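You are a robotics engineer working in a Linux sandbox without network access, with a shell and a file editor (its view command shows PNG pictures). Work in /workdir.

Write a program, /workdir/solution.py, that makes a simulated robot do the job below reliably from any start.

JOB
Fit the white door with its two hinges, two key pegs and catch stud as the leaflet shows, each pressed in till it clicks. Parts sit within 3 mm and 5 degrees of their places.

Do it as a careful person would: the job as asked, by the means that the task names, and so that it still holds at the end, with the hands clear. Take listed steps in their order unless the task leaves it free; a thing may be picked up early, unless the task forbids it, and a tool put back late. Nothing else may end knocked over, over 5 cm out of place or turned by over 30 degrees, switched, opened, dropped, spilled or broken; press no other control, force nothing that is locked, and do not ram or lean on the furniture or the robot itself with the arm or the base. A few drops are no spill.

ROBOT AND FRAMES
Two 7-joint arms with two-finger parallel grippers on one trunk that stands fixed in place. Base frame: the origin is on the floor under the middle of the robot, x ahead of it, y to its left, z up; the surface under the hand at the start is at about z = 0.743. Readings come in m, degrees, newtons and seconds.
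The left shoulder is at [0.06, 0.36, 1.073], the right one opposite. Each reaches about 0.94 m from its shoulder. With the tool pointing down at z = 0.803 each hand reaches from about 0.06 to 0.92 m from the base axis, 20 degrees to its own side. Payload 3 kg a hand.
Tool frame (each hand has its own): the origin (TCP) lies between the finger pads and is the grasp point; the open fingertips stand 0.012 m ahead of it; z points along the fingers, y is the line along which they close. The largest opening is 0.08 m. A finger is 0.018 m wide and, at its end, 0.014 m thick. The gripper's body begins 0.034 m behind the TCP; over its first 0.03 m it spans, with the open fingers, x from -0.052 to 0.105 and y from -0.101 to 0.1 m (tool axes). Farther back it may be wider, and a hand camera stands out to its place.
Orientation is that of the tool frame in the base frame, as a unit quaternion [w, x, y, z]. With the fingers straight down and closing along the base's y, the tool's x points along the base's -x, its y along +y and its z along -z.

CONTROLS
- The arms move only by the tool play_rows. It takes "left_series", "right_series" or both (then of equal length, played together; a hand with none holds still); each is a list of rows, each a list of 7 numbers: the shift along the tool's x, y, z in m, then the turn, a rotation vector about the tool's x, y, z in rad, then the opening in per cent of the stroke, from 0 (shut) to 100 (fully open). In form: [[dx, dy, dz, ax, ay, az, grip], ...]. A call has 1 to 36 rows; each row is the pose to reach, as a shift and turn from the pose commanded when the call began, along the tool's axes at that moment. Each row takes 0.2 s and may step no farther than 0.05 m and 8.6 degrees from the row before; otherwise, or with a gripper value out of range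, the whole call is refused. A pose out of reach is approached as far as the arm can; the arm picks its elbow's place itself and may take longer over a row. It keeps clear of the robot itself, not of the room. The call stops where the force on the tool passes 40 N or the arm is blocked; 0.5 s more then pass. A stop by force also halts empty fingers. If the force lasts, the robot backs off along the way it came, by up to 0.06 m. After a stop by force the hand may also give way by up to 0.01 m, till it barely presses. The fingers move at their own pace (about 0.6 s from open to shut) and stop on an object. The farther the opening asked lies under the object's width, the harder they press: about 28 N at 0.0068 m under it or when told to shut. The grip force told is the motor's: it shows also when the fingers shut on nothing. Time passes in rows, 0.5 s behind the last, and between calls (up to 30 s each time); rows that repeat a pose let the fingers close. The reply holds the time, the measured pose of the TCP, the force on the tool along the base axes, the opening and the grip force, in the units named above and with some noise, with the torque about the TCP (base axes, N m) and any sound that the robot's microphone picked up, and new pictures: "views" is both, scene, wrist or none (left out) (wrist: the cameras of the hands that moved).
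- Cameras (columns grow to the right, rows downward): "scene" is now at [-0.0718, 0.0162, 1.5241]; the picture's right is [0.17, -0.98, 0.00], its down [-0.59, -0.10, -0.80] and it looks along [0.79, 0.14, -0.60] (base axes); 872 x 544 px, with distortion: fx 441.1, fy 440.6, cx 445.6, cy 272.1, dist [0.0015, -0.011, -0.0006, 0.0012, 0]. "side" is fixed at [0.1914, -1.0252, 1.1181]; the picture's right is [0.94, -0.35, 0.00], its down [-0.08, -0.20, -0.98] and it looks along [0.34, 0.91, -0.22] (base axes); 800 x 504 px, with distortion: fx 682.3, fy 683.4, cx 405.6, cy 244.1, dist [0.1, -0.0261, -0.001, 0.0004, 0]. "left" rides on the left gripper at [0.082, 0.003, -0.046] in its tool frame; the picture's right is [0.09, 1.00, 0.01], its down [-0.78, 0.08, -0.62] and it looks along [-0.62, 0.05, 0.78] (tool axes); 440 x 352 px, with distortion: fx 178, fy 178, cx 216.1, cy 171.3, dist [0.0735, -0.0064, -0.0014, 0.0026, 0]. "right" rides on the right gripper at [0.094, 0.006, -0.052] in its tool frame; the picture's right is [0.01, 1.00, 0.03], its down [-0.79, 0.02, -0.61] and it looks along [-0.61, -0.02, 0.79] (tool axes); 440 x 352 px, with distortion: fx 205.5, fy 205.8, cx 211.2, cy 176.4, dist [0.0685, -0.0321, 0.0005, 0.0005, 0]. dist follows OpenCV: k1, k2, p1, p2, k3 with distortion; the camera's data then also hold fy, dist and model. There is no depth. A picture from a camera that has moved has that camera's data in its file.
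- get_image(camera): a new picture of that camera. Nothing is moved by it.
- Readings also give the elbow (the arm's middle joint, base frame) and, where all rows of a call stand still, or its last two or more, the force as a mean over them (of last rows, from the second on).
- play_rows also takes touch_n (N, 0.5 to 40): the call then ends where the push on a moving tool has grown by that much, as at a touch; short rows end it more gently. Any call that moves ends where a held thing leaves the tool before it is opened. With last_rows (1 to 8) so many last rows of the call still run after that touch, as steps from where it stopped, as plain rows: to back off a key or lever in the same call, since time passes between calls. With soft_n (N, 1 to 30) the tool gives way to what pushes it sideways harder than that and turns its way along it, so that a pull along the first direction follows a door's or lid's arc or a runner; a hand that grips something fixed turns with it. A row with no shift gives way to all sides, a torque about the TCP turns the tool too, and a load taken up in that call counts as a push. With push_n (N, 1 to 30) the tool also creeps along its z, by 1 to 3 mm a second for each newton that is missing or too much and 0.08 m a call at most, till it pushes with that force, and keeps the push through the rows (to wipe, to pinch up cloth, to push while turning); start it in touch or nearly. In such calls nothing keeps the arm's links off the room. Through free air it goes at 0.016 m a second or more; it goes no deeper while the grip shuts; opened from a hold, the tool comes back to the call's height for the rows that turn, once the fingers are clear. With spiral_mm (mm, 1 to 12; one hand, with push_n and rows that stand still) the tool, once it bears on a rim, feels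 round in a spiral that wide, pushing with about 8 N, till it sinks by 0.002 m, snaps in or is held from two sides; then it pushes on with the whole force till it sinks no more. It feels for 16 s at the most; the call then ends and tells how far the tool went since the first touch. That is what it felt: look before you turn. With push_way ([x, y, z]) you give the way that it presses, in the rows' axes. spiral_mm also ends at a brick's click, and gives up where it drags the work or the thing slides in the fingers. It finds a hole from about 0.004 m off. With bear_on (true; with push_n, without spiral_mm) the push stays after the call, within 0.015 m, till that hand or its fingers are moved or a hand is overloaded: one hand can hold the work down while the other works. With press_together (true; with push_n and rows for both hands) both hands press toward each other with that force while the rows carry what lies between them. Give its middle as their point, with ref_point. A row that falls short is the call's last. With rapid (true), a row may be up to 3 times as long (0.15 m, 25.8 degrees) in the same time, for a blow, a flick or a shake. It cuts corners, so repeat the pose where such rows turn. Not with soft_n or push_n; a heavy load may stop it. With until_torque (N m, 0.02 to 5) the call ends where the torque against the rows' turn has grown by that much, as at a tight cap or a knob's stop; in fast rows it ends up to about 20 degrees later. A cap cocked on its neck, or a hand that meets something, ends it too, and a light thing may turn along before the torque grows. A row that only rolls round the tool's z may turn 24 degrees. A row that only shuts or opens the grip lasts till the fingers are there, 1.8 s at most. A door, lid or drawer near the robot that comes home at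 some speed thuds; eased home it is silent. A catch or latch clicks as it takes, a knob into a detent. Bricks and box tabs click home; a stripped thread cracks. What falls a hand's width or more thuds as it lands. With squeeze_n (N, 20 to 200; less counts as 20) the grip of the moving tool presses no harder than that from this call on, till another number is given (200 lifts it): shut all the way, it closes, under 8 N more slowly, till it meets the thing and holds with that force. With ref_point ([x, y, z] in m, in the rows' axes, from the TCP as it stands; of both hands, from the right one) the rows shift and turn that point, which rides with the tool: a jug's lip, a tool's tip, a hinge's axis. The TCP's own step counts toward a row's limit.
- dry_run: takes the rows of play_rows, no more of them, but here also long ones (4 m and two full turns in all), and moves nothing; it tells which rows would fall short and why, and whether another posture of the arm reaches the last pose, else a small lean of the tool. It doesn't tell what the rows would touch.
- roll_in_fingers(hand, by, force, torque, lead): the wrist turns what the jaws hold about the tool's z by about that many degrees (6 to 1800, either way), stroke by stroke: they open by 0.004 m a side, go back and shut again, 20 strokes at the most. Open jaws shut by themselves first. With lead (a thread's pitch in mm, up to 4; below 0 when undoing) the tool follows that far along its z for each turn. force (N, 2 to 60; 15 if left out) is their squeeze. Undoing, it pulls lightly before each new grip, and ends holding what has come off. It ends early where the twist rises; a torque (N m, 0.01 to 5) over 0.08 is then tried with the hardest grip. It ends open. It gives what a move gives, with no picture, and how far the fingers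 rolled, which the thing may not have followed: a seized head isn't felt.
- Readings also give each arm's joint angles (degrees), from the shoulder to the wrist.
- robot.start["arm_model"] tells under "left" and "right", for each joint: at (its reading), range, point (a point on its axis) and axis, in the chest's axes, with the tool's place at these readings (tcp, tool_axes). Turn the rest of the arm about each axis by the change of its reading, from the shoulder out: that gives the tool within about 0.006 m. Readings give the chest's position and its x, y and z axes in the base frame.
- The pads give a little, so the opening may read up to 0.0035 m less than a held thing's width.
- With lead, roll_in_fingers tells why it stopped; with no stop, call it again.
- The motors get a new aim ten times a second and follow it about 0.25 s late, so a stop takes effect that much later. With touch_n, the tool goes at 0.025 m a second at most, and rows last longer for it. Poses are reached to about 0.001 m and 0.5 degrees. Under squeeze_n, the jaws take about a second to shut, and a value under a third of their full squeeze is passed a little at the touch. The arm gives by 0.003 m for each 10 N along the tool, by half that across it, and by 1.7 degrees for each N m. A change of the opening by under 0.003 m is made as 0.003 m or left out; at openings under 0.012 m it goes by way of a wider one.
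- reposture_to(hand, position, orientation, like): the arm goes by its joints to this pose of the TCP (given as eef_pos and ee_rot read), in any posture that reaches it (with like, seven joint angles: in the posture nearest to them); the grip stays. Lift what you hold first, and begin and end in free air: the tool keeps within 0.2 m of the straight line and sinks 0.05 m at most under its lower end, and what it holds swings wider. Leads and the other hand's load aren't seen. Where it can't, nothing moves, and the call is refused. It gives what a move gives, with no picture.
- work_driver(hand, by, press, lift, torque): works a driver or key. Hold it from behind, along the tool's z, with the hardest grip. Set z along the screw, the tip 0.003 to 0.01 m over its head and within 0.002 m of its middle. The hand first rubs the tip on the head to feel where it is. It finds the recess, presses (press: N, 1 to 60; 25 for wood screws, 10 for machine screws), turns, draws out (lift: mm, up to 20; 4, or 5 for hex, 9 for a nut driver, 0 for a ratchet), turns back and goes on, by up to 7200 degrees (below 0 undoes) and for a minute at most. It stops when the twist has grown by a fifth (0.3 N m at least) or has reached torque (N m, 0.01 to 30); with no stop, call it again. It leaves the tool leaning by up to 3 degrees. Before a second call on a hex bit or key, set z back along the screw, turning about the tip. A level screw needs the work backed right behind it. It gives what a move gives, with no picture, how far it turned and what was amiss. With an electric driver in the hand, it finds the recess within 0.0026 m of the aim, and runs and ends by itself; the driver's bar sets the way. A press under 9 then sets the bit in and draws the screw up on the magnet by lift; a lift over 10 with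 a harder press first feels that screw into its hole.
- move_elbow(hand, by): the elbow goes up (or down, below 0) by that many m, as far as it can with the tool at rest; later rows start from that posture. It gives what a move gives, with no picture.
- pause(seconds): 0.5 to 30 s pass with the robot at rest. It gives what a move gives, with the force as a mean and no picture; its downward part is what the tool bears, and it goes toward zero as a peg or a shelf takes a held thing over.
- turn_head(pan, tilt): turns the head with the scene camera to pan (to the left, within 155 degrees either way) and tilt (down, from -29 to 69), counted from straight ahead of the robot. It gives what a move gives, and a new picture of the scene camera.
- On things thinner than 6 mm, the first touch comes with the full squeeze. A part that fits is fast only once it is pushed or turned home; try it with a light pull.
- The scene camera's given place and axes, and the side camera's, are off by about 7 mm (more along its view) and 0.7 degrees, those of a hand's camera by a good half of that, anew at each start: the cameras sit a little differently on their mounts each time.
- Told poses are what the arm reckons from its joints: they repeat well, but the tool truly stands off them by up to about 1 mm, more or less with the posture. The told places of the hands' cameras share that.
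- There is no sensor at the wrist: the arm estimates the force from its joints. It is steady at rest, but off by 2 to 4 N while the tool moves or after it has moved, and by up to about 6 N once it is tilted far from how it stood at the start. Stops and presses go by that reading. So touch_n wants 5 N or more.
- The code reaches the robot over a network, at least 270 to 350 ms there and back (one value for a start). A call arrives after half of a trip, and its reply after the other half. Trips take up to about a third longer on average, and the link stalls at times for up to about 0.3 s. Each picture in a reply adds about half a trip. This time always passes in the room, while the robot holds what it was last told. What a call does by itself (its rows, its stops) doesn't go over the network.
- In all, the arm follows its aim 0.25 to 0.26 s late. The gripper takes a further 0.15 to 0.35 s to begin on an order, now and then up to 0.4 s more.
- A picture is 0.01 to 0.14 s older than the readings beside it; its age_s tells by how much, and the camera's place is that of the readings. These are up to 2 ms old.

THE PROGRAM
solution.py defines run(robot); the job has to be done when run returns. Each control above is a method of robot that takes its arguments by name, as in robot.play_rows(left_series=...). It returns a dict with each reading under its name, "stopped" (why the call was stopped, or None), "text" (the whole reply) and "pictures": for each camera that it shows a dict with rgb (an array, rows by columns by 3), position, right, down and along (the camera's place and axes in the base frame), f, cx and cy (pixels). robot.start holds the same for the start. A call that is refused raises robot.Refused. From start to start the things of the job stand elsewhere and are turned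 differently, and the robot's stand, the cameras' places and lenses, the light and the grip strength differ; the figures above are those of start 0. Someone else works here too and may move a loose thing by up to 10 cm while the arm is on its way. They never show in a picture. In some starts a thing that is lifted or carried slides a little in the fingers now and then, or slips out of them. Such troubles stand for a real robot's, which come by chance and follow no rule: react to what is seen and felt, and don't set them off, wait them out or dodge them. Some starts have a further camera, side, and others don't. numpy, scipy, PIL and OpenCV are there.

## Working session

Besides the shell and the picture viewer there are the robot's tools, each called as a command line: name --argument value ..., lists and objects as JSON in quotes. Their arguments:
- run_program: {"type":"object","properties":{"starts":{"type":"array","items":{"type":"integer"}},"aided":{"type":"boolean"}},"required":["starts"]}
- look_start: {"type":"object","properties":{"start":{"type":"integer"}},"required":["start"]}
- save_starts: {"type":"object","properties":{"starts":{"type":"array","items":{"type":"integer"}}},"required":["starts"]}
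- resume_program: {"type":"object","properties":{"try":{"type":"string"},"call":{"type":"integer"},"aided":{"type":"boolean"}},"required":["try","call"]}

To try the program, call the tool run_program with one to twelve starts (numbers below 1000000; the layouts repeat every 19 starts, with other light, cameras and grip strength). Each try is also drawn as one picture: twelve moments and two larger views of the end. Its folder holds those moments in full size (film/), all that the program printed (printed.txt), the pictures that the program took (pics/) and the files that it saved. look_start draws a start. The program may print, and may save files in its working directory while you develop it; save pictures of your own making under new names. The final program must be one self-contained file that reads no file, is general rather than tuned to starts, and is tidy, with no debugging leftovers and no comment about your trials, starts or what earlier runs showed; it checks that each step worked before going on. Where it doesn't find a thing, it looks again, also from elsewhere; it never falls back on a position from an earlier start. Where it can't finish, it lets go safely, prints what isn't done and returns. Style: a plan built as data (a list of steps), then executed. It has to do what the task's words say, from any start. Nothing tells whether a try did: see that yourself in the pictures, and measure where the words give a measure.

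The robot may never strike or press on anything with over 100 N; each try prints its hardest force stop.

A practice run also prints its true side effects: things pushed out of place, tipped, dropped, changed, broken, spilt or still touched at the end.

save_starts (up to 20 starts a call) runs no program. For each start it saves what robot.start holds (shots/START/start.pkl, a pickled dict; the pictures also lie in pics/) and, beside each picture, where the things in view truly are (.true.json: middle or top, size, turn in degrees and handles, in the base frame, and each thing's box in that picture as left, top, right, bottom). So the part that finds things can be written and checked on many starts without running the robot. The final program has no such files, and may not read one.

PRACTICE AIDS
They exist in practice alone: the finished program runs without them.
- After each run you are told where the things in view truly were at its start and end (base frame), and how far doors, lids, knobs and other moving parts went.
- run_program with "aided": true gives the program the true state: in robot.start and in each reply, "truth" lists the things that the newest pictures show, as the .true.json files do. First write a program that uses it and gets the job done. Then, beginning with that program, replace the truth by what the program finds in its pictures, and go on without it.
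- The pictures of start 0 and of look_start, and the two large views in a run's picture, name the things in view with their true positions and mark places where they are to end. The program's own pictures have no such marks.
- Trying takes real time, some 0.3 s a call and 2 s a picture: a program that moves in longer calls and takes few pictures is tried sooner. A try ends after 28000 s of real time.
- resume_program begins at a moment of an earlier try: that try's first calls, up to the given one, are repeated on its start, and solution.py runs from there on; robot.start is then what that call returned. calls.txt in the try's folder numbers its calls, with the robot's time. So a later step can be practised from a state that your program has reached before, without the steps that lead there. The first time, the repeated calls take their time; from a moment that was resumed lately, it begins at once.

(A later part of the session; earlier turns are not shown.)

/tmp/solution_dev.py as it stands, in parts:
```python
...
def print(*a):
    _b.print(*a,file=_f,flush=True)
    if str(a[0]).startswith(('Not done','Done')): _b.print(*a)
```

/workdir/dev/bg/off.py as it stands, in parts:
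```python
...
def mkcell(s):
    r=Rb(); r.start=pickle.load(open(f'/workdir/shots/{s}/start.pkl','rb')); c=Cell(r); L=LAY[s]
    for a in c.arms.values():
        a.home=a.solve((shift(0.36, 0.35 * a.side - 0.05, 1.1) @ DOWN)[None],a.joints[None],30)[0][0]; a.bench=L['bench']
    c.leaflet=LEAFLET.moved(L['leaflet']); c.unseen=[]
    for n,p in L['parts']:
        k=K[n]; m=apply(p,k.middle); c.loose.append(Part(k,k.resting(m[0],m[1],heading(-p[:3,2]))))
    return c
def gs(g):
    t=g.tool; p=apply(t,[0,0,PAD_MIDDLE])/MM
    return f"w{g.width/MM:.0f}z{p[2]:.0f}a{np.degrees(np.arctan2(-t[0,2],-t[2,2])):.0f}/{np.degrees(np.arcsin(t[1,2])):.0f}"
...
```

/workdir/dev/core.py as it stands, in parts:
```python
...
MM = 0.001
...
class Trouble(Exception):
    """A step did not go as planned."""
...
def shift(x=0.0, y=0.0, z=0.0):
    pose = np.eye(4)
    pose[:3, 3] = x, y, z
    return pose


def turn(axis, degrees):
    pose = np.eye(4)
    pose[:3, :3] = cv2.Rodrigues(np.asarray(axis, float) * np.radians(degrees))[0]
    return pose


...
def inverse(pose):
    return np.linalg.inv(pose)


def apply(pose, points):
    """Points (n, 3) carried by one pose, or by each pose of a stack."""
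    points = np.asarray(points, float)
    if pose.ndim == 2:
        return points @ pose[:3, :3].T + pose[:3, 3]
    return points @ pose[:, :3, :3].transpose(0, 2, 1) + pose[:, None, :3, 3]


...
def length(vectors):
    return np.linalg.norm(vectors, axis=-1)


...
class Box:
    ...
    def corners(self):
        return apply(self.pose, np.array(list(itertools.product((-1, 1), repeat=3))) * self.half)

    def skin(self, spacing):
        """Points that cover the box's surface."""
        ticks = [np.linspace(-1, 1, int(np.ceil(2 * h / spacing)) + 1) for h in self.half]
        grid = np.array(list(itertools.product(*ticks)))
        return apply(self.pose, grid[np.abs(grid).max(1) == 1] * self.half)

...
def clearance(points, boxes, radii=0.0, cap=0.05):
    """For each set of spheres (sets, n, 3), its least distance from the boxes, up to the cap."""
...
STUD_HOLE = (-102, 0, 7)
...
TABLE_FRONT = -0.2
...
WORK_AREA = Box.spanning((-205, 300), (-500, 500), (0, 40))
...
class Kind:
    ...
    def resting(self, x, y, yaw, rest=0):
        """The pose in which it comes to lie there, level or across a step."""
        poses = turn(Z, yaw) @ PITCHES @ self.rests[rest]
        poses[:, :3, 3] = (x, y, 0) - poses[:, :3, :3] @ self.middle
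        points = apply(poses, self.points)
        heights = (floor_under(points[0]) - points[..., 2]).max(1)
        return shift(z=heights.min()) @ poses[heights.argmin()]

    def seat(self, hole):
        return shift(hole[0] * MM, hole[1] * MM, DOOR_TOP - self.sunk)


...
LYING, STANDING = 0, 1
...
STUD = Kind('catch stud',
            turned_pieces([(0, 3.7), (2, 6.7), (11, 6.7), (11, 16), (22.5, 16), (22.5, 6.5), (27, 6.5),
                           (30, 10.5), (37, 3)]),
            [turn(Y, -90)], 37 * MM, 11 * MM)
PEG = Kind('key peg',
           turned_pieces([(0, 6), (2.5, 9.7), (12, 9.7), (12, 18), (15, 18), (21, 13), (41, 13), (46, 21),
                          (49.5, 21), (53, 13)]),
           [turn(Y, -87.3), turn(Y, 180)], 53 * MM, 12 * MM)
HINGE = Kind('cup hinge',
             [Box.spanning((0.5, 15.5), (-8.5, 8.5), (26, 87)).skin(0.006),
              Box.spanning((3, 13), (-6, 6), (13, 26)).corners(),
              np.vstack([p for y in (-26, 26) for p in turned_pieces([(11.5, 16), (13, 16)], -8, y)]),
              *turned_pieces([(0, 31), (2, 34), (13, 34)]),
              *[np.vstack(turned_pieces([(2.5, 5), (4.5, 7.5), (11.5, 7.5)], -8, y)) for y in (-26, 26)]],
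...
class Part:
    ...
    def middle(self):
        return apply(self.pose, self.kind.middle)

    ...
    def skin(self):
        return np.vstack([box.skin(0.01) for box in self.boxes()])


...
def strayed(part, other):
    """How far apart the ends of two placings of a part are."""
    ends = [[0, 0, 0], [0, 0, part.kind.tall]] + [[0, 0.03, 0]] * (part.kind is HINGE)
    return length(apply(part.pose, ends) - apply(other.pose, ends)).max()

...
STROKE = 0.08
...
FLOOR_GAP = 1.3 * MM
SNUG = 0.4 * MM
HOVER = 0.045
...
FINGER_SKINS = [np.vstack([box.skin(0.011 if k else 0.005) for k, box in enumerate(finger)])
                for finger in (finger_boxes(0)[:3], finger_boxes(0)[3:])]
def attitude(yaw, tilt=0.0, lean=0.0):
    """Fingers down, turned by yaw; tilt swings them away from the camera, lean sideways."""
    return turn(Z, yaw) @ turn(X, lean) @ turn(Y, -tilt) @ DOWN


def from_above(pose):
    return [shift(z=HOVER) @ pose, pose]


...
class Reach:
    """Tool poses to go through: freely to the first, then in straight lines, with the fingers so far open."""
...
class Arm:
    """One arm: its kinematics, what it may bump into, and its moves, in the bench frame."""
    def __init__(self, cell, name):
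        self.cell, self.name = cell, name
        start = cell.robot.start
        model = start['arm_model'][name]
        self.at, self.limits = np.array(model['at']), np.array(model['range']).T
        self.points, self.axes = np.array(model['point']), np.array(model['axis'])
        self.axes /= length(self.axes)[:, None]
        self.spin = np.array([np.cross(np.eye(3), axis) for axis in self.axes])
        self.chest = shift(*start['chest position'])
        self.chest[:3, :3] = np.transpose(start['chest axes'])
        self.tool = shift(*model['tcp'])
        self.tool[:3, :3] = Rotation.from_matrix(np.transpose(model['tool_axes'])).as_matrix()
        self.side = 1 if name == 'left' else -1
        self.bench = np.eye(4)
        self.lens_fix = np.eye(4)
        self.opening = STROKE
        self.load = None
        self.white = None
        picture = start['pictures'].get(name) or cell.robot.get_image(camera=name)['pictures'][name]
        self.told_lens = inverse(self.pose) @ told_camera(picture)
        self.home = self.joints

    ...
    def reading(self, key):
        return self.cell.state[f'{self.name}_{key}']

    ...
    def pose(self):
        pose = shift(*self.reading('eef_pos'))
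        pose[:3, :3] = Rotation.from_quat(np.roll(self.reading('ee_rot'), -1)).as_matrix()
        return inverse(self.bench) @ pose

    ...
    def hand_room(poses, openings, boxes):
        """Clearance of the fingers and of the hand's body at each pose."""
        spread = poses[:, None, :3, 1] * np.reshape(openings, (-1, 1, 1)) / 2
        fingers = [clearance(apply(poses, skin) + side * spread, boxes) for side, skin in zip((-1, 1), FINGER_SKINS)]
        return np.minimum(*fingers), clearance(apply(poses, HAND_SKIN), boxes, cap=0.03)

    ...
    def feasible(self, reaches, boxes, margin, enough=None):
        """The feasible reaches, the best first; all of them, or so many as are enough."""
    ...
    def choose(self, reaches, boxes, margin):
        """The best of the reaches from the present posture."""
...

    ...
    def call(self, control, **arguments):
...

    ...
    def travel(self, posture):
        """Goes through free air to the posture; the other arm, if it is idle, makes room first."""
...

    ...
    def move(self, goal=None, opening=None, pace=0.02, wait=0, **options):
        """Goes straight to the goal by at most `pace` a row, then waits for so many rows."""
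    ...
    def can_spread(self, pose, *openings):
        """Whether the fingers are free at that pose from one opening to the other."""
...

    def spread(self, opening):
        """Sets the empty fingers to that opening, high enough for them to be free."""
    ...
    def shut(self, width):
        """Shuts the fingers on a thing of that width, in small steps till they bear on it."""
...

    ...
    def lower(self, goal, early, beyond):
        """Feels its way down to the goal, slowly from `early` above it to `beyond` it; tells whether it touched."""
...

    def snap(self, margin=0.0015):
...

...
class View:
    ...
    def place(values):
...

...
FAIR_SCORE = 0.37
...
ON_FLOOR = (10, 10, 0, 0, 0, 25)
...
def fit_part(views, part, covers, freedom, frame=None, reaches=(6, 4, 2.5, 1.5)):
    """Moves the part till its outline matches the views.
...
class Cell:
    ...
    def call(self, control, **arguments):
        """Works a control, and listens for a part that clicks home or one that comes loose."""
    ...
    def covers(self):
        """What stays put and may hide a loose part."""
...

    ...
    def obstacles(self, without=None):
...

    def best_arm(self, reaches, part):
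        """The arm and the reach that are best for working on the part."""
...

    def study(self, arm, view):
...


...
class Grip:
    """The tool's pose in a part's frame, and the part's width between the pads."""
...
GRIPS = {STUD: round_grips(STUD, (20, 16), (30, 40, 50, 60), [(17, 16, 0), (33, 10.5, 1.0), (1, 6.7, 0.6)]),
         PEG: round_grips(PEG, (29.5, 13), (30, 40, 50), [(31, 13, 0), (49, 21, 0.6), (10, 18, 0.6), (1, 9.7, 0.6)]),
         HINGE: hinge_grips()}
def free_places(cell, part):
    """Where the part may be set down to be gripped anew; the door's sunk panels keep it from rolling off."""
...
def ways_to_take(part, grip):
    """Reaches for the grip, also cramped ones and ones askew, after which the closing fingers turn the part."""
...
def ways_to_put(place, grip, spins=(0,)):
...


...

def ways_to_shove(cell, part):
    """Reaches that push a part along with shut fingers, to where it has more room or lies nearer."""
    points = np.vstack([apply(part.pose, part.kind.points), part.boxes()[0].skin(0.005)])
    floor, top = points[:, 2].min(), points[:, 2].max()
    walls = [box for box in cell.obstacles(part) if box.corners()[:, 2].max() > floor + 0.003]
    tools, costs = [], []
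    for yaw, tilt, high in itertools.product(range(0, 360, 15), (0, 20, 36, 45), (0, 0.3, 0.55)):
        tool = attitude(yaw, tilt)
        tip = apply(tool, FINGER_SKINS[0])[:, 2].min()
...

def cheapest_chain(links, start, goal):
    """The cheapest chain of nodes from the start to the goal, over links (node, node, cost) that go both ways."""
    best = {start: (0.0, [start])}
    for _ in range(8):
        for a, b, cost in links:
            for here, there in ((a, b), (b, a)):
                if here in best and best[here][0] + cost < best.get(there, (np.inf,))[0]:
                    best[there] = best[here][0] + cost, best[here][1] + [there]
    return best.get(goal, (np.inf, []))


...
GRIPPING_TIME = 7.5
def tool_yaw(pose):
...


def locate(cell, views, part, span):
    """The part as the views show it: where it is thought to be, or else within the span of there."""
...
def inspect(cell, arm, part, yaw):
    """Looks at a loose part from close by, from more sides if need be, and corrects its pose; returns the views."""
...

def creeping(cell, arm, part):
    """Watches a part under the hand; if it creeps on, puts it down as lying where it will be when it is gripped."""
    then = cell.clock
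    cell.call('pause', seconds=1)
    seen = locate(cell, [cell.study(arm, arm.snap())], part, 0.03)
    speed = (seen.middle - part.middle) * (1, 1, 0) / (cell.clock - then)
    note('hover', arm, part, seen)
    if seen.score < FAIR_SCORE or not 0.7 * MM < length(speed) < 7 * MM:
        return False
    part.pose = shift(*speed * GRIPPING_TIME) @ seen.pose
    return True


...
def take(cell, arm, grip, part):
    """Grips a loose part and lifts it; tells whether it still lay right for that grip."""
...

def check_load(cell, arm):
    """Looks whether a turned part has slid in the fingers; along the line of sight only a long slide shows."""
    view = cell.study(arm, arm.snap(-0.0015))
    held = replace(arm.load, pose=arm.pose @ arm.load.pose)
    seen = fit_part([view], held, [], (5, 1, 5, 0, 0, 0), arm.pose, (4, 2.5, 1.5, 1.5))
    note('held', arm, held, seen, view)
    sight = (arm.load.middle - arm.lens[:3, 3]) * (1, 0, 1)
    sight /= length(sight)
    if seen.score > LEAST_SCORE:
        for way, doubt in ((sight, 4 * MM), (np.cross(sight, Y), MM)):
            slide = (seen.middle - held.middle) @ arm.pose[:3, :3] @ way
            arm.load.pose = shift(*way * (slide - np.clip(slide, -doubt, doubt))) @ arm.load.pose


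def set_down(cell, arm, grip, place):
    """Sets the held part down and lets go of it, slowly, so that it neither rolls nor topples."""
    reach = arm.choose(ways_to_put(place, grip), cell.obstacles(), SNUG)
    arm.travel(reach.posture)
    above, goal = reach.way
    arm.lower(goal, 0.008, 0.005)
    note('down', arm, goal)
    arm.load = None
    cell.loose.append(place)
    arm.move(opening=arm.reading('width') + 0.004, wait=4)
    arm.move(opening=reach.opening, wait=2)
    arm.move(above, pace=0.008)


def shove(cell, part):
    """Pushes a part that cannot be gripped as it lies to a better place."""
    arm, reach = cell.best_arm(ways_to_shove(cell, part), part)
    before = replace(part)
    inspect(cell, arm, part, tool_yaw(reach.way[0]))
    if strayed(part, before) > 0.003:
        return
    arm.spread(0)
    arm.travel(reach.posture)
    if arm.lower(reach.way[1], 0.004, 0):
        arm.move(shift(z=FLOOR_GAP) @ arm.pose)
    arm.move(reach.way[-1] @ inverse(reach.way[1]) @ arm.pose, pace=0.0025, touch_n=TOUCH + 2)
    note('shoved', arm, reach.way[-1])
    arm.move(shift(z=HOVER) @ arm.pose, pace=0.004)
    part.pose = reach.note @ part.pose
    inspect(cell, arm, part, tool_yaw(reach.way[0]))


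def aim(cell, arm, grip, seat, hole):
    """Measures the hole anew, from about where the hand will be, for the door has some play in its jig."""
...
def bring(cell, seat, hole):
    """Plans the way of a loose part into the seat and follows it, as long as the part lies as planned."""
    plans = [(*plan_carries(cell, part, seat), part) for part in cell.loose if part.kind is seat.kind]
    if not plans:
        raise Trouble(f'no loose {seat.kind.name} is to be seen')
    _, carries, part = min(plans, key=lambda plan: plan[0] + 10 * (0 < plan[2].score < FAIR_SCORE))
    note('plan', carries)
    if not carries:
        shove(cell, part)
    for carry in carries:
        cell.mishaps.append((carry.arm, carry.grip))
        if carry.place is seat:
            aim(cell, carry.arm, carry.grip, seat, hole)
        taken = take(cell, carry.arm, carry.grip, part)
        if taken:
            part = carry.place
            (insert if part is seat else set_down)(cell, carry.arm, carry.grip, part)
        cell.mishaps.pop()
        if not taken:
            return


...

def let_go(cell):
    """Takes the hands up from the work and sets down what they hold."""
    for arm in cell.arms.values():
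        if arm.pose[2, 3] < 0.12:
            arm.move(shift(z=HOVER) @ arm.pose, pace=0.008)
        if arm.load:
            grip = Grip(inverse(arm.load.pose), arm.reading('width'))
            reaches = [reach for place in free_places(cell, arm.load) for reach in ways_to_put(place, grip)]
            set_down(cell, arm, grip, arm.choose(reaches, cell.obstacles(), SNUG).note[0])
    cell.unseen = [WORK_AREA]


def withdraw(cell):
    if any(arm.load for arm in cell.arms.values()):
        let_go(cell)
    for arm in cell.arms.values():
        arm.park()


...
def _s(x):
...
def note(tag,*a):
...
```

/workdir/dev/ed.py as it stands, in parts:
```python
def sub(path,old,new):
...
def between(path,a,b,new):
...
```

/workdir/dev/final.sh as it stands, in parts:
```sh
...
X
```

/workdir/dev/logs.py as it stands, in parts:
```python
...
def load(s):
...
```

View /tmp/a.png

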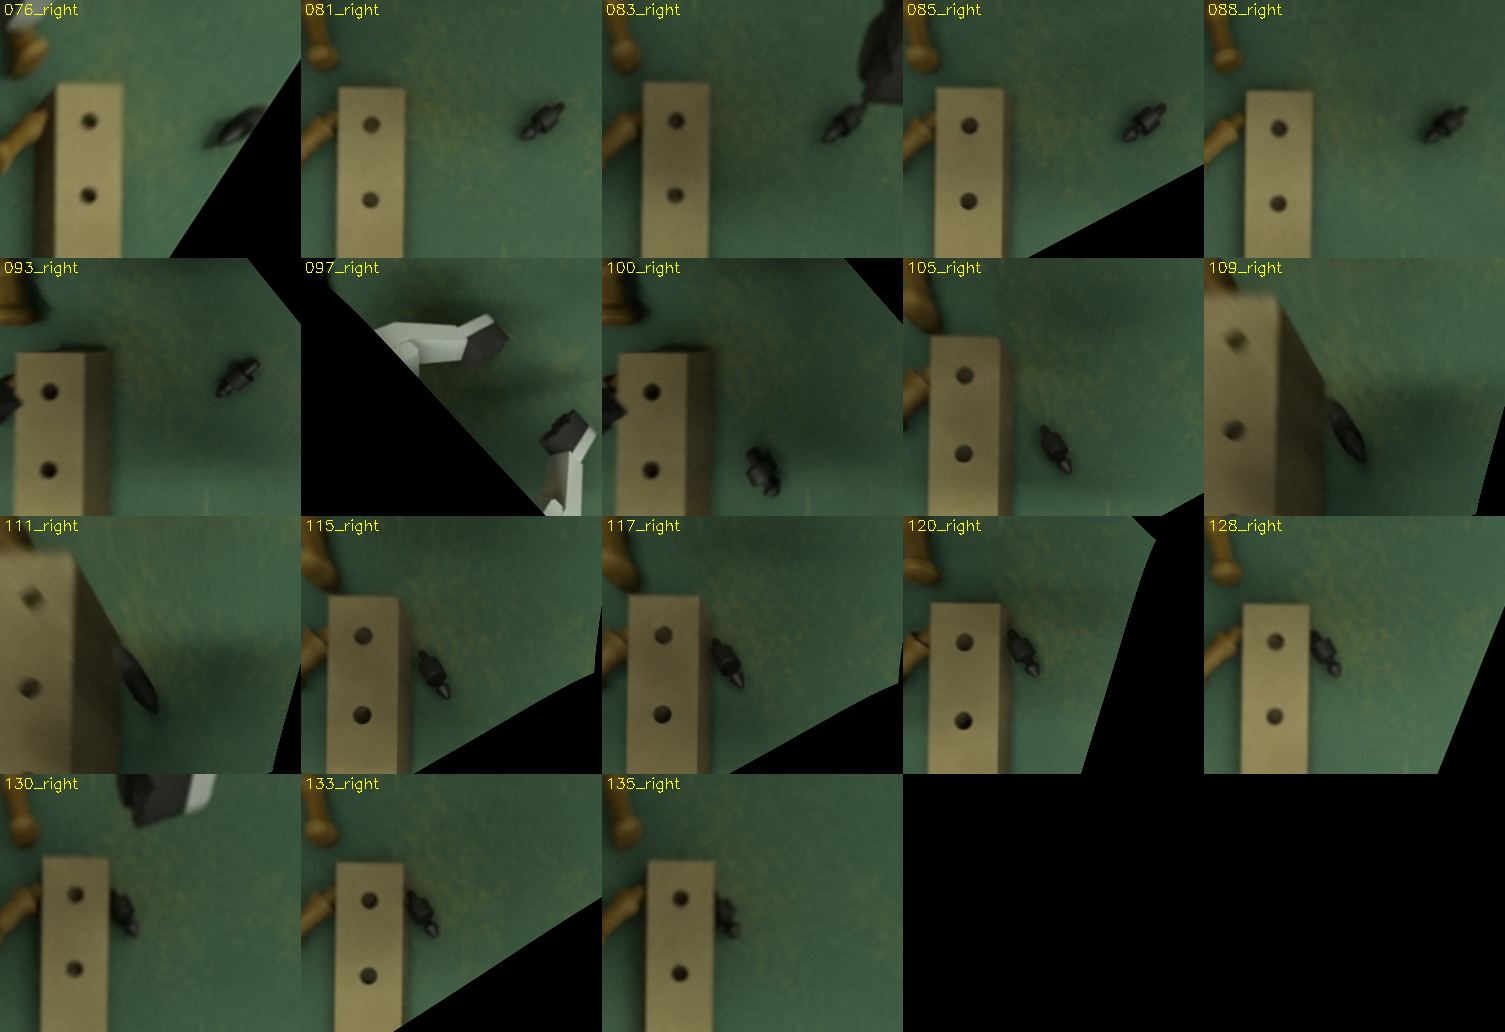

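```bash
cd /workdir && cat > solution.py <<'E'
import numpy as np,pickle
from scipy.spatial.transform import Rotation
def run(robot):
    r=robot.start
    h=min(('left','right'),key=lambda h:r[h+'_eef_pos'][2])
    ps=[robot.get_image(camera=c) for c in (h,'scene')]
    T={(t['name'],tuple(t['centre'])):t for p in ps for t in p['truth']}.values()
    d=[t for t in T if 'door' in t['name']][0]
    R=Rotation.from_euler('z',d['yaw']+90,degrees=True).as_matrix(); O=np.array(d['centre'])-[0,0,0.009]
    def b(p): return ((np.array(p)-O)@R*1000).round(1)
    print(h,b(r[h+'_eef_pos']),r[h+'_width'],r[h+'_ft_force'],r['stopped']); print((R.T@Rotation.from_quat(np.roll(r[h+'_ee_rot'],-1)).as_matrix()).round(3))
    for t in T:
        if 'hinge' in t['name']: print(b(t['centre']),t['yaw']-d['yaw'],t['tilt'])
E
```

```text
(no output)
```

resume_program --try "025_start2009" --call 238 --aided true

```text
start 2009: the program ran to its end; ended at 572 s after 2 calls; force stops 0; side effects: kd hinge0 is still touched; picture: runs/028_start2009/film.png
truly, at the start (base frame, m): catch stud middle [0.856, -0.348, 0.742], turned -160.0 degrees; key peg middle [0.836, -0.188, 0.743], turned -125.0 degrees; key peg middle [0.912, -0.189, 0.743], turned -65.0 degrees; cup hinge middle [0.735, 0.403, 0.743], turned -89.0 degrees; cup hinge middle [0.804, 0.436, 0.743], turned -153.0 degrees; key cupboard door middle [0.787, 0.057, 0.743], turned -88.0 degrees
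truly, at the end (base frame, m): catch stud middle [0.686, 0.054, 0.759], turned -178.0 degrees; key peg middle [0.753, 0.056, 0.766], turned 152.0 degrees; key peg middle [0.823, 0.058, 0.766], turned 91.0 degrees; cup hinge middle [0.891, -0.069, 0.807], turned -89.0 degrees; cup hinge middle [0.804, 0.436, 0.743], turned -153.0 degrees; key cupboard door middle [0.788, 0.057, 0.743], turned -88.0 degrees; fittings leaflet middle [1.104, 0.049, 0.866], turned -82.0 degrees
right [ 106.4 -129.8   96.1] 0.018 [-2.8, -1.6, 1.3] None
[[ 0.766 -0.008  0.643]
 [-0.009 -1.    -0.001]
 [ 0.643 -0.005 -0.766]]
[  98.5 -129.5   73. ] -1.0 1
[ 29.2 378.2   9. ] -65.0 103
```

resume_program --try "025_start2001" --call 331 --aided true

```text
start 2001: the program ran to its end; ended at 831 s after 2 calls; force stops 0; side effects: kd hinge0 is still touched; picture: runs/029_start2001/film.png
truly, at the start (base frame, m): catch stud middle [0.669, -0.197, 0.757], turned 70.0 degrees; key peg middle [0.806, -0.252, 0.759], turned 11.0 degrees; key peg middle [0.651, -0.311, 0.759], turned -55.0 degrees; cup hinge middle [0.692, 0.303, 0.759], turned -100.0 degrees; cup hinge middle [0.921, 0.334, 0.759], turned -54.0 degrees; key cupboard door middle [0.747, 0.038, 0.758], turned -100.0 degrees; clogged element middle [0.609, -0.706, 0.828], turned -100.0 degrees
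truly, at the end (base frame, m): catch stud middle [0.646, 0.056, 0.775], turned 155.0 degrees; key peg middle [0.781, 0.032, 0.782], turned -160.0 degrees; key peg middle [0.712, 0.044, 0.782], turned -160.0 degrees; cup hinge middle [0.87, 0.148, 0.807], turned -101.0 degrees; cup hinge middle [0.825, -0.108, 0.8], turned -100.0 degrees; key cupboard door middle [0.747, 0.038, 0.758], turned -100.0 degrees; fittings leaflet middle [1.076, 0.083, 0.882], turned -103.0 degrees
left [109.4 129.   97.1] 0.0181 [-2.8, 1.6, 1.3] None
[[ 0.886 -0.011  0.464]
 [-0.01  -1.    -0.005]
 [ 0.464 -0.    -0.886]]
[102.  129.7  58. ] -1.0 1
[ 102.2 -130.2   51. ] 0.0 0
```

```bash
cd /workdir && dev/final.sh; grep -c "held . inge" runs/0*/notes.txt | grep -v ":0"; grep -h "held . inge" runs/0*/notes.txt | cut -c1-130 | head -30; ls runs/028_start2009/pics runs/029_start2001/pics | tail -12; ls runs | tr '\n' ' '; cat dev/t_find.py | head -30
```

```text
1819 lines, longest 120
runs/011_start3/notes.txt:2
runs/012_start0/notes.txt:14
runs/012_start1/notes.txt:6
runs/012_start2/notes.txt:12
runs/012_start3/notes.txt:6
runs/012_start4/notes.txt:10
runs/012_start5/notes.txt:11
runs/015_start0/notes.txt:12
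runs/015_start1/notes.txt:12
runs/015_start10/notes.txt:6
runs/015_start11/notes.txt:12
runs/015_start15/notes.txt:13
runs/015_start2/notes.txt:12
runs/015_start3/notes.txt:10
 195 held l inge0(-1,318,63)0.49 d[ 2.3 -0.7  0.4] r[0.3 0.1 0.3] true[0.  0.3 1.4] dtilt 1 w 0.0179
 198 held l inge0(-0,90,-90)0.37 d[-0.9 -0.   1.1] r[-0.1 -3.4 -0.2] true[ 0.2 -0.2  0.6] dtilt 1 w 0.0179
 255 held l inge0(73,291,-149)0.45 d[ 2.   0.1 -0.4] r[ 0.2 -3.9  0.6] true[ 0.2 -0.1  1.3] dtilt 1 w 0.0177
 257 held l inge0(-0,88,-90)0.33 d[-1.   0.1 -1.3] r[ 0.5 -2.9  0. ] true[-2.3  0.5  2. ] dtilt -1 w 0.0177
 273 held l inge0(1,91,-90)0.16 d[-1.8 -0.  -0.3] r[0.1 3.3 0.1] true[ 0.4  0.3 -0.8] dtilt 1 w 0.0177
 276 held l inge0(-36,92,60)0.32 d[-2.8 -0.2 -4.2] r[ 0.   3.8 -0. ] true[ 1.   0.1 -1.8] dtilt 1 w 0.0177
 293 held l inge0(-31,100,64)0.38 d[ 5.3 -1.6  3.4] r[-1.4 -4.3  0.7] true[0.3 0.1 1.8] dtilt -0 w 0.0179
 296 held l inge0(99,-130,0)0.44 d[-3.9  0.2  0.7] r[ 0.4 10.5  0.1] true[-4.5  0.5  1.2] dtilt 11 w 0.0179
 303 held l inge0(-34,-95,30)0.32 d[ 0.9 -0.3  3.5] r[ 0.5  5.8 -0.3] true[-5.5  0.3  3. ] dtilt 16 w 0.0179
 345 held l inge0(-104,388,-135)0.64 d[ 2.5  0.2 -0.1] r[-0.  -1.1  0.1] true[0.5 0.5 0.6] dtilt 1 w 0.0179
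 347 held l inge0(-0,86,-90)0.42 d[-3.4 -0.4 -2.3] r[-0.2 -6.8 -0. ] true[ 0.6 -0.2  0.5] dtilt 1 w 0.0179
 362 held l inge0(0,89,-91)0.28 d[-1.2 -0.1  0.4] r[-0.7  2.6  0.1] true[-0.1  0.1 -0.8] dtilt 1 w 0.0177
 365 held l inge0(-35,94,60)0.35 d[-1.  -0.  -0.3] r[-0.4  3.1 -0. ] true[ 0.5  0.2 -0.9] dtilt 1 w 0.0177
 382 held l inge0(-31,100,62)0.45 d[ 4.7 -1.5  3.1] r[-1.5 -4.5  0.5] true[-0.4  0.4  1.6] dtilt -0 w 0.0182
 385 held l inge0(97,-130,0)0.62 d[-4.8  0.1 -8.3] r[-0.2  0.7  0.2] true[-1.6  0.7  1.6] dtilt 4 w 0.0179
 392 held l inge0(-40,-98,30)0.22 d[-5.6  0.   3.8] r[-0.4 12.6 -0.4] true[-5.   0.   3.5] dtilt 11 w 0.0179
 205 held l inge0(-144,322,59)0.44 d[ 0.9 -1.  -1.3] r[ 0.6 -2.9  0.4] true[ 1.8  0.8 -1.3] dtilt 1 w 0.018
 208 held l inge0(-1,88,-90)0.31 d[ 0.3 -0.5 -0.9] r[-0.5 -2.3 -0.3] true[ 2.  -0.7 -1.7] dtilt 1 w 0.018
 222 held l inge0(1,100,-88)0.45 d[ 1.4  0.7 11.6] r[ 2.1 -0.5 -0.2] true[ 0.   0.  -0.5] dtilt 0 w 0.0177
 231 held l inge0(-1,87,-90)0.41 d[-1.9 -0.5 -1.3] r[ 0.3  0.7 -0.1] true[-1.1 -0.   2.8] dtilt -2 w 0.0177
 276 held l inge0(25,309,169)0.31 d[ 0.3 -0.2  0.2] r[ 0.3 -0.7 -0.4] true[-0.5 -0.1 -0.4] dtilt 1 w 0.018
 278 held l inge0(-1,89,-90)0.26 d[ 0.3 -0.4 -0.4] r[ 0.1 -1.1  0.8] true[-0.6  0.2  0.9] dtilt 1 w 0.018
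 205 held l inge0(-26,309,-55)0.50 d[ 2.4  0.4 -2.1] r[ 0.3 -5.3  0.2] true[-0.7  0.3  0.4] dtilt 1 w 0.0176
 207 held l inge0(1,79,-89)0.40 d[-10.    1.4  -8.4] r[0.6 0.4 0.2] true[-0.1 -0.4  0.5] dtilt 1 w 0.0176
 221 held l inge0(0,90,-91)0.25 d[-5.6 -0.5  0.8] r[-0.6  9.6  0.5] true[-0.6 -0.1 -1.2] dtilt 1 w 0.0178
 228 held l inge0(-32,-94,-180)0.40 d[-3.2 -1.4  2.5] r[-0.6  8.   0.4] true[ 0.1 -1.1 -2.2] dtilt 1 w 0.0176
 245 held l inge0(-35,-95,180)0.29 d[-1.8  0.  -0.2] r[-1.1 -3.  -0.5] true[-0.9 -0.4  0. ] dtilt -0 w 0.018
 247 held l inge0(99,-130,0)0.31 d[-2.9  0.3  0.4] r[-0.1 -0.3  0.2] true[-1.9  0.6  0.1] dtilt -0 w 0.018
 268 held l inge0(172,308,81)0.53 d[ 0.3  0.5 -1.9] r[ 0.3 -8.5 -0.1] true[-0.2  0.3  1.6] dtilt 1 w 0.018
 275 held l inge0(1,81,-92)0.42 d[-1.6  0.9 -8.7] r[ -1.1 -21.3  -0.1] true[ 0.4 -0.1  2. ] dtilt 1 w 0.018
runs/028_start2009/pics:
283_right.json
283_right.png
284_scene.json
284_scene.png

runs/029_start2001/pics:
384_left.json
384_left.png
385_scene.json
385_scene.png
002_start1 003_start1 004_start1 006_start1 007_start0 007_start12 007_start13 007_start14 007_start15 007_start2 007_start3 007_start4 007_start5 007_start6 007_start7 007_start9 008_start10 008_start11 008_start16 008_start17 008_start18 008_start8 009_start0 009_start3 010_start3 011_start17 011_start3 012_start0 012_start1 012_start2 012_start3 012_start4 012_start5 013_start3 014_start10 015_start0 015_start1 015_start10 015_start11 015_start15 015_start2 015_start3 015_start9 016_start9 017_start9 018_start0 018_start9 019_start10 019_start11 019_start13 019_start14 019_start15 019_start16 019_start4 019_start5 020_start101 020_start102 020_start103 020_start107 020_start112 020_start113 020_start114 020_start115 020_start116 020_start117 020_start123 020_start125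 021_start103 022_start103 023_start103 024_start103 025_start2000 025_start2001 025_start2002 025_start2003 025_start2004 025_start2005 025_start2006 025_start2007 025_start2008 025_start2009 025_start2010 025_start2011 026_start2007 027_start2001 027_start2009 027_start2011 028_start2009 029_start2001 from logs import *
from core import _s
import time,sys
for s in S[int(sys.argv[1])::2]:
    log=load(s)
    lf=find_leaflet([v for h in('left','right') for v in (log[h]['cal'][0],log[h]['survey'][1])]); cov=[LEAFLET.moved(lf)]; vs=[]
    for h in('right','left'):
        d=log[h]; w=door_white(d['cal'])
        for v in d['survey']: v.screens=[b.grown(0.002) for b in v.screens]; read_cues(v,w,cov+JIG); vs.append(v)
    ps=find_parts(vs,list(COUNTS),(-0.21,0.3),(-0.48,0.5),cov+JIG+RAILS,4)
    tr=[(x['name'],apply(inverse(d['bench']),x['centre'])) for x in log['truth']]
    out=[]
    for p in ps[:7]:
        e=min(length(c-p.middle)+(n!=p.kind.name) for n,c in tr)
        out.append(f"{p.kind.name[-4:]}{p.rest} {p.score:.2f}[{e/MM:.1f}]" if e<0.006 else 'F:'+_s(p)+f'<{cov[0].distance(p.middle)/MM:.0f}>')
    print(s,*out,flush=True)
```

```bash
cd /workdir && cat > /tmp/e1.py <<'E'
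from ed import *
between('src/h_skills.py','def creeping(','def check_load(','''def catch(cell, arm, part):
    """Watches a part that has just been seen astray; if it creeps on, heads it off and lays it on the door."""
    first, then, speed = replace(part), cell.clock, np.zeros(3)
    walls = walls_around(cell, part)

    def watch(arm):
        seen = locate(cell, [cell.study(arm, arm.snap())], part, 0.03)
        note('hover', arm, part, seen)
        if seen.score > FAIR_SCORE:
            speed[:2] = (seen.middle - first.middle)[:2] / (cell.clock - then)

    def after(seconds):
        steps = np.outer(np.linspace(0, cell.clock - then + seconds, 40), speed)
        room = np.minimum.accumulate(clearance(apply(first.pose, part.kind.points) + steps[:, None], walls))
        return shift(*steps[room >= min(room[0], 0)][-1]) @ first.pose

    cell.call('pause', seconds=0.5)
    watch(arm)
    if length(speed) < 0.5 * MM:
        return False
    ahead = replace(part, pose=after(2 * GRIPPING_TIME))
    reaches = [reach for grip in GRIPS[part.kind] if not grip.inserts for reach in ways_to_take(ahead, grip)]
    reaches += [replace(reach, cost=reach.cost - 1, opening=min(reach.opening + 0.016, STROKE)) for reach in reaches]
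    arm, reach = cell.best_arm(reaches, part)
    arm.spread(reach.opening)
    arm.travel(reach.posture)
    part.pose = after(0)
    watch(arm)
    way = from_above(after(GRIPPING_TIME) @ inverse(ahead.pose) @ reach.way[1])
    note('catch', arm, (speed / MM).round(2), cell.clock - then, cell.clock)
    grasp(cell, arm, reach.note[1], part, replace(reach, way=way))
    lay_aside(cell, arm)
    return True


def approach(cell, arm, grip, part):
    """Brings the hand over a loose part and returns the reach for it, or None if it now calls for another grip."""
    before, boxes = replace(part), cell.obstacles(part)
    for again in range(3):
        views = inspect(cell, arm, part, tool_yaw(part.pose @ grip.tool))
        moved, before = strayed(part, before), replace(part)
        if moved > 0.004 and part.kind is not HINGE and catch(cell, arm, part):
            return None
        reach = min(arm.feasible(ways_to_take(part, grip), boxes, SNUG, 5), key=arm.effort, default=None)
        if reach is None or (moved > 0.01 and reach.cost > 2.5):
            return None
        held = inverse(part.pose) @ reach.way[1]
        arm.spread(reach.opening + 0.014 * arm.can_spread(reach.way[0], reach.opening, reach.opening + 0.014))
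        arm.travel(reach.posture)
        close = cell.study(arm, arm.snap())
        seen = locate(cell, [close], part, 0.03)
        note('hover', arm, part, seen)
        if seen.score > FAIR_SCORE and strayed(part, seen) < 0.004:
            part.pose = fit_part([*views, close], part, cell.covers(), ON_FLOOR, reaches=(2.5, 1.5)).pose
            return replace(reach, way=from_above(part.pose @ held))
        if again and moved < 0.002:
            return reach
    raise Trouble(f'the {part.kind.name} does not keep still')


def grasp(cell, arm, grip, part, reach):
    """Comes down on a loose part, grips it and lifts it."""
    above, goal = reach.way
    arm.move(above, reach.opening, wait=3)
    arm.disturbed = part
    if arm.lower(goal, 0.004, 0):
        if arm.pose[2, 3] > goal[2, 3] + 0.0025:
            note('met', arm, goal)
            raise Trouble(f'the fingers met something beside the {part.kind.name}')
        arm.move(shift(z=FLOOR_GAP) @ arm.pose)
    arm.shut(grip.width)
    note('shut', arm, grip.width, cell.clock)
    if not max(grip.width - 0.0055, 0.003) < arm.reading('width') < grip.width + 0.002:
        arm.move(opening=reach.opening, wait=2)
        raise Trouble(f'the {part.kind.name} is not squarely between the fingers')
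    cell.loose.remove(part)
    arm.load = Part(part.kind, inverse(grip.tool), part.rest)
    arm.move(above, pace=0.008)


''')
sub('src/h_skills.py','''    arm.load = None
    cell.loose.append(place)
    arm.move(opening=arm.reading('width') + 0.004, wait=4)
    arm.move(opening=reach.opening, wait=2)
    arm.move(above, pace=0.008)
''','''    arm.load = arm.disturbed = None
    cell.loose.append(place)
    arm.move(opening=arm.reading('width') + 0.004, wait=4)
    arm.move(opening=reach.opening, wait=2)
    arm.move(above, pace=0.008)


def lay_aside(cell, arm):
    """Sets the held part down on the handiest free place."""
    grip = Grip(inverse(arm.load.pose), arm.reading('width'))
    reaches = [reach for place in free_places(cell, arm.load) for reach in ways_to_put(place, grip)]
    set_down(cell, arm, grip, arm.choose(reaches, cell.obstacles(), SNUG).note[0])


def pursue(cell, arm, part):
    """Looks under the hand for a round part that has got away, before it can creep off the bench."""
    part.pose, part.rest = part.kind.resting(*arm.pose[:2, 3], 0), LYING
    if part not in cell.loose:
        cell.loose.append(part)
    inspect(cell, arm, part, tool_yaw(arm.pose))
    catch(cell, arm, part)
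''')
sub('src/h_skills.py','''    part.pose = reach.note @ part.pose
    inspect(cell, arm, part, tool_yaw(reach.way[0]))
''','''    part.pose = reach.note @ part.pose
    inspect(cell, arm, part, tool_yaw(reach.way[0]))
    if part.kind is not HINGE:
        catch(cell, arm, part)
''')
sub('src/h_skills.py','''    arm.load = None
    cell.fitted.append(seat)
''','''    arm.load = arm.disturbed = None
    cell.fitted.append(seat)
''')
sub('src/h_skills.py','''        taken = take(cell, carry.arm, carry.grip, part)
        if taken:
            part = carry.place
            (insert if part is seat else set_down)(cell, carry.arm, carry.grip, part)
        cell.mishaps.pop()
        if not taken:
            return
''','''        reach = approach(cell, carry.arm, carry.grip, part)
        if reach:
            grasp(cell, carry.arm, carry.grip, part, reach)
            part = carry.place
            (insert if part is seat else set_down)(cell, carry.arm, carry.grip, part)
        cell.mishaps.pop()
        if not reach:
            return
''')
between('src/h_skills.py','def let_go(','def withdraw(','''def let_go(cell):
    """Takes the hands up from the work and sees to what they hold or have just lost."""
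    for arm in cell.arms.values():
        if arm.pose[2, 3] < 0.12:
            arm.move(shift(z=HOVER) @ arm.pose, pace=0.008)
        if arm.load:
            lay_aside(cell, arm)
        lost, arm.disturbed = arm.disturbed, None
        if lost and lost.kind is not HINGE:
            pursue(cell, arm, lost)
    cell.unseen = [WORK_AREA]


''')
sub('src/c_arm.py','''        self.load = None
        self.white = None
''','''        self.load, self.disturbed = None, None
        self.white = None
''')
between('src/g_grips.py','def ways_to_shove(','def cheapest_chain(','''def walls_around(cell, part):
    """What may stop a part that slides along where it lies."""
    floor = apply(part.pose, part.kind.points)[:, 2].min()
    return [box for box in cell.obstacles(part) if box.corners()[:, 2].max() > floor + 0.003]


def ways_to_shove(cell, part):
    """Reaches that push a part along with shut fingers, to where it has more room or lies nearer."""
    points = np.vstack([apply(part.pose, part.kind.points), part.boxes()[0].skin(0.005)])
    floor, top, walls = points[:, 2].min(), points[:, 2].max(), walls_around(cell, part)
    tools, costs = [], []
    for yaw, tilt, high in itertools.product(range(0, 360, 15), (0, 20, 36, 45), (0, 0.3, 0.55)):
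        tool = attitude(yaw, tilt)
        tip = apply(tool, FINGER_SKINS[0])[:, 2].min()
        tools.append(shift(z=floor + FLOOR_GAP + high * (top - floor) - tip) @ tool)
        costs.append(tilt / 100 + 3 * high)

    def stretch(point):
        return max(0.72, min(length((point - arm.shoulder)[:2]) for arm in cell.arms.values()))

    def pushes(way):
        for far in (0.02, 0.045, 0.075):
            room = clearance(points + np.linspace(0, far, 9)[:, None, None] * way, walls, cap=0.02)
            end = part.middle + far * way
            cost = 100 * (stretch(end) - stretch(part.middle) + room[0] - room[-1]) + 5 * far
            if room.min() > min(room[0], 0) - MM and end[0] > TABLE_FRONT + 0.07 and cost < 0.4:
                yield cost, [shift(*share * (far + 0.005) * way) for share in (0.3, 0.65, 1)], shift(*far * way)

    reaches = []
    for bearing in range(0, 360, 15):
        way, across = turn(Z, bearing)[:3, :2].T
        behind = part.middle + way * (((points - part.middle) @ way).min() - 0.016)
        useful = list(pushes(way))
        for aside in (0, -0.009, 0.009) if useful else ():
            starts = shift(*(behind + aside * across)[:2]) @ np.array(tools)
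            for k in np.flatnonzero(np.minimum(*Arm.hand_room(starts, 0, part.boxes() + walls)) > MM):
                reaches += [Reach(cost + costs[k] + 100 * abs(aside),
                                  from_above(starts[k]) + [step @ starts[k] for step in steps], 0, moved)
                            for cost, steps, moved in useful]
    return reaches


''')
E
cd dev && PYTHONPATH=.:$PYTHONPATH python /tmp/e1.py && ./build.sh && ./final.sh /tmp/final.py
cat > t_butt.py <<'E'
"""studs that were moved and crept till stopped: is there a plan or a shove? python t_butt.py first last step"""
from off import *
from core import _s
def butted(seed):
    rng=np.random.default_rng(seed); c=mkcell(seed%19); p=[q for q in c.loose if q.kind is STUD][0]; m=p.middle
    while 1:
        d=turn(Z,rng.uniform(0,360))[:2,0]*rng.uniform(0.04,0.1); yaw=rng.uniform(0,360)
        p.pose=shift(*(m[:2]+d))@turn(Z,yaw)@STUD.rests[0]; w=walls_around(c,p); pts=apply(p.pose,STUD.points)
        steps=np.outer(np.arange(0,0.07,0.001),-p.pose[:3,2]); room=clearance(pts+steps[:,None],w)
        if room[0]>0.004 and room.min()<0 and p.middle[0]>-0.18:
            p.pose=shift(*steps[(room<0).argmax()])@p.pose; return c,p
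if __name__=='__main__':
  for seed in range(*map(int,sys.argv[1:4])):
    c,p=butted(seed); seat=Part(STUD,STUD.seat(STUD_HOLE)); out=[]
    for k in range(4):
        out.append(_s(p)+f":{min(length((p.middle-a.shoulder)[:2]) for a in c.arms.values()):.2f}")
        try: a,r=c.best_arm([r for g in GRIPS[STUD] for r in ways_to_take(p,g)],p); out.append(f'{gs(r.note[1])} {r.cost:.1f}'); break
        except Trouble: pass
        t=time.time()
        try: a,r=c.best_arm(ways_to_shove(c,p),p)
        except Trouble: out.append('STUCK'); break
        out.append(f'shove {time.time()-t:.0f}s'); p.pose=r.note@p.pose
    print(seed,*out,flush=True)
E
(python t_butt.py 0 120 2 > bg/b0.txt 2>&1 &) ; timeout 550 python t_butt.py 1 120 2 > bg/b1.txt 2>&1; sleep 20; cat bg/b?.txt | wc -l; grep -hE "shove|STUCK|Error" bg/b?.txt; cat bg/b?.txt | grep -oE " w[0-9]+" | sort | uniq -c
```

```text
1863 lines, longest 120
120
12 stud0(-19,-257,-31):0.70 shove 6s stud0(-94,-257,-31):0.63 w16z17a90/0 0.0
16 stud0(190,-243,83):0.96 STUCK
44 stud0(83,-257,-36):0.73 STUCK
54 stud0(122,-234,104):0.90 STUCK
56 stud0(143,-348,72):0.87 shove 6s stud0(143,-393,72):0.86 w37z18a90/-30 3.1
82 stud0(41,-258,-22):0.69 shove 5s stud0(-32,-239,-22):0.64 w16z17a90/0 0.8
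94 stud0(103,-331,110):0.83 shove 3s stud0(83,-325,110):0.81 w10z33a90/-10 3.6
9 stud0(-19,-210,23):0.60 shove 5s stud0(1,-210,23):0.62 shove 4s stud0(21,-210,23):0.64 shove 4s stud0(41,-210,23):0.65 shove 4s
17 stud0(2,-256,-143):0.75 shove 3s stud0(-37,-233,-143):0.72 w16z17a90/0 0.0
29 stud0(2,-258,-20):0.74 shove 3s stud0(-70,-239,-20):0.68 w16z17a90/0 0.8
75 stud0(87,-318,126):0.82 STUCK
83 stud0(-84,-231,11):0.61 STUCK
     42  w10
     58  w16
     13  w37
      1  w7
```

```bash
cd /workdir/dev && cat > /tmp/a.py <<'E'
from t_butt import *
from core import _s
for seed in (44,75,83,54):
    c,p=butted(seed); near=[q for q in c.loose if q is not p and clearance(p.skin()[None],q.boxes())[0]<0.03]
    print(seed,_s(p),'near',_s(near),end=' ')
    for q in near:
        try: a,r=c.best_arm([r for g in GRIPS[PEG] for r in ways_to_take(q,g)],q); print('takeable',gs(r.note[1]),end=' ')
        except Trouble: print('not takeable',end=' ')
    for q in near: c.loose.remove(q)
    try: a,r=c.best_arm([r for g in GRIPS[STUD] for r in ways_to_take(p,g)],p); print('then',gs(r.note[1]),r.cost)
    except Trouble:
        try: a,r=c.best_arm(ways_to_shove(c,p),p); print('then shove')
        except Trouble: print('still stuck')
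E
PYTHONPATH=.:$PYTHONPATH python /tmp/a.py
```

```text
44 stud0(83,-257,-36) near peg0(109,-274,101) takeable w13z31a90/0 then w7z1a90/0 1.2
75 stud0(87,-318,126) near peg0(123,-315,-29) takeable w13z31a62/0 then w16z17a118/0 1.0640566859139176
83 stud0(-84,-231,11) near peg0(-60,-236,-100) takeable w18z10a90/0 then w7z1a90/0 1.2
54 stud0(122,-234,104) near  still stuck
```

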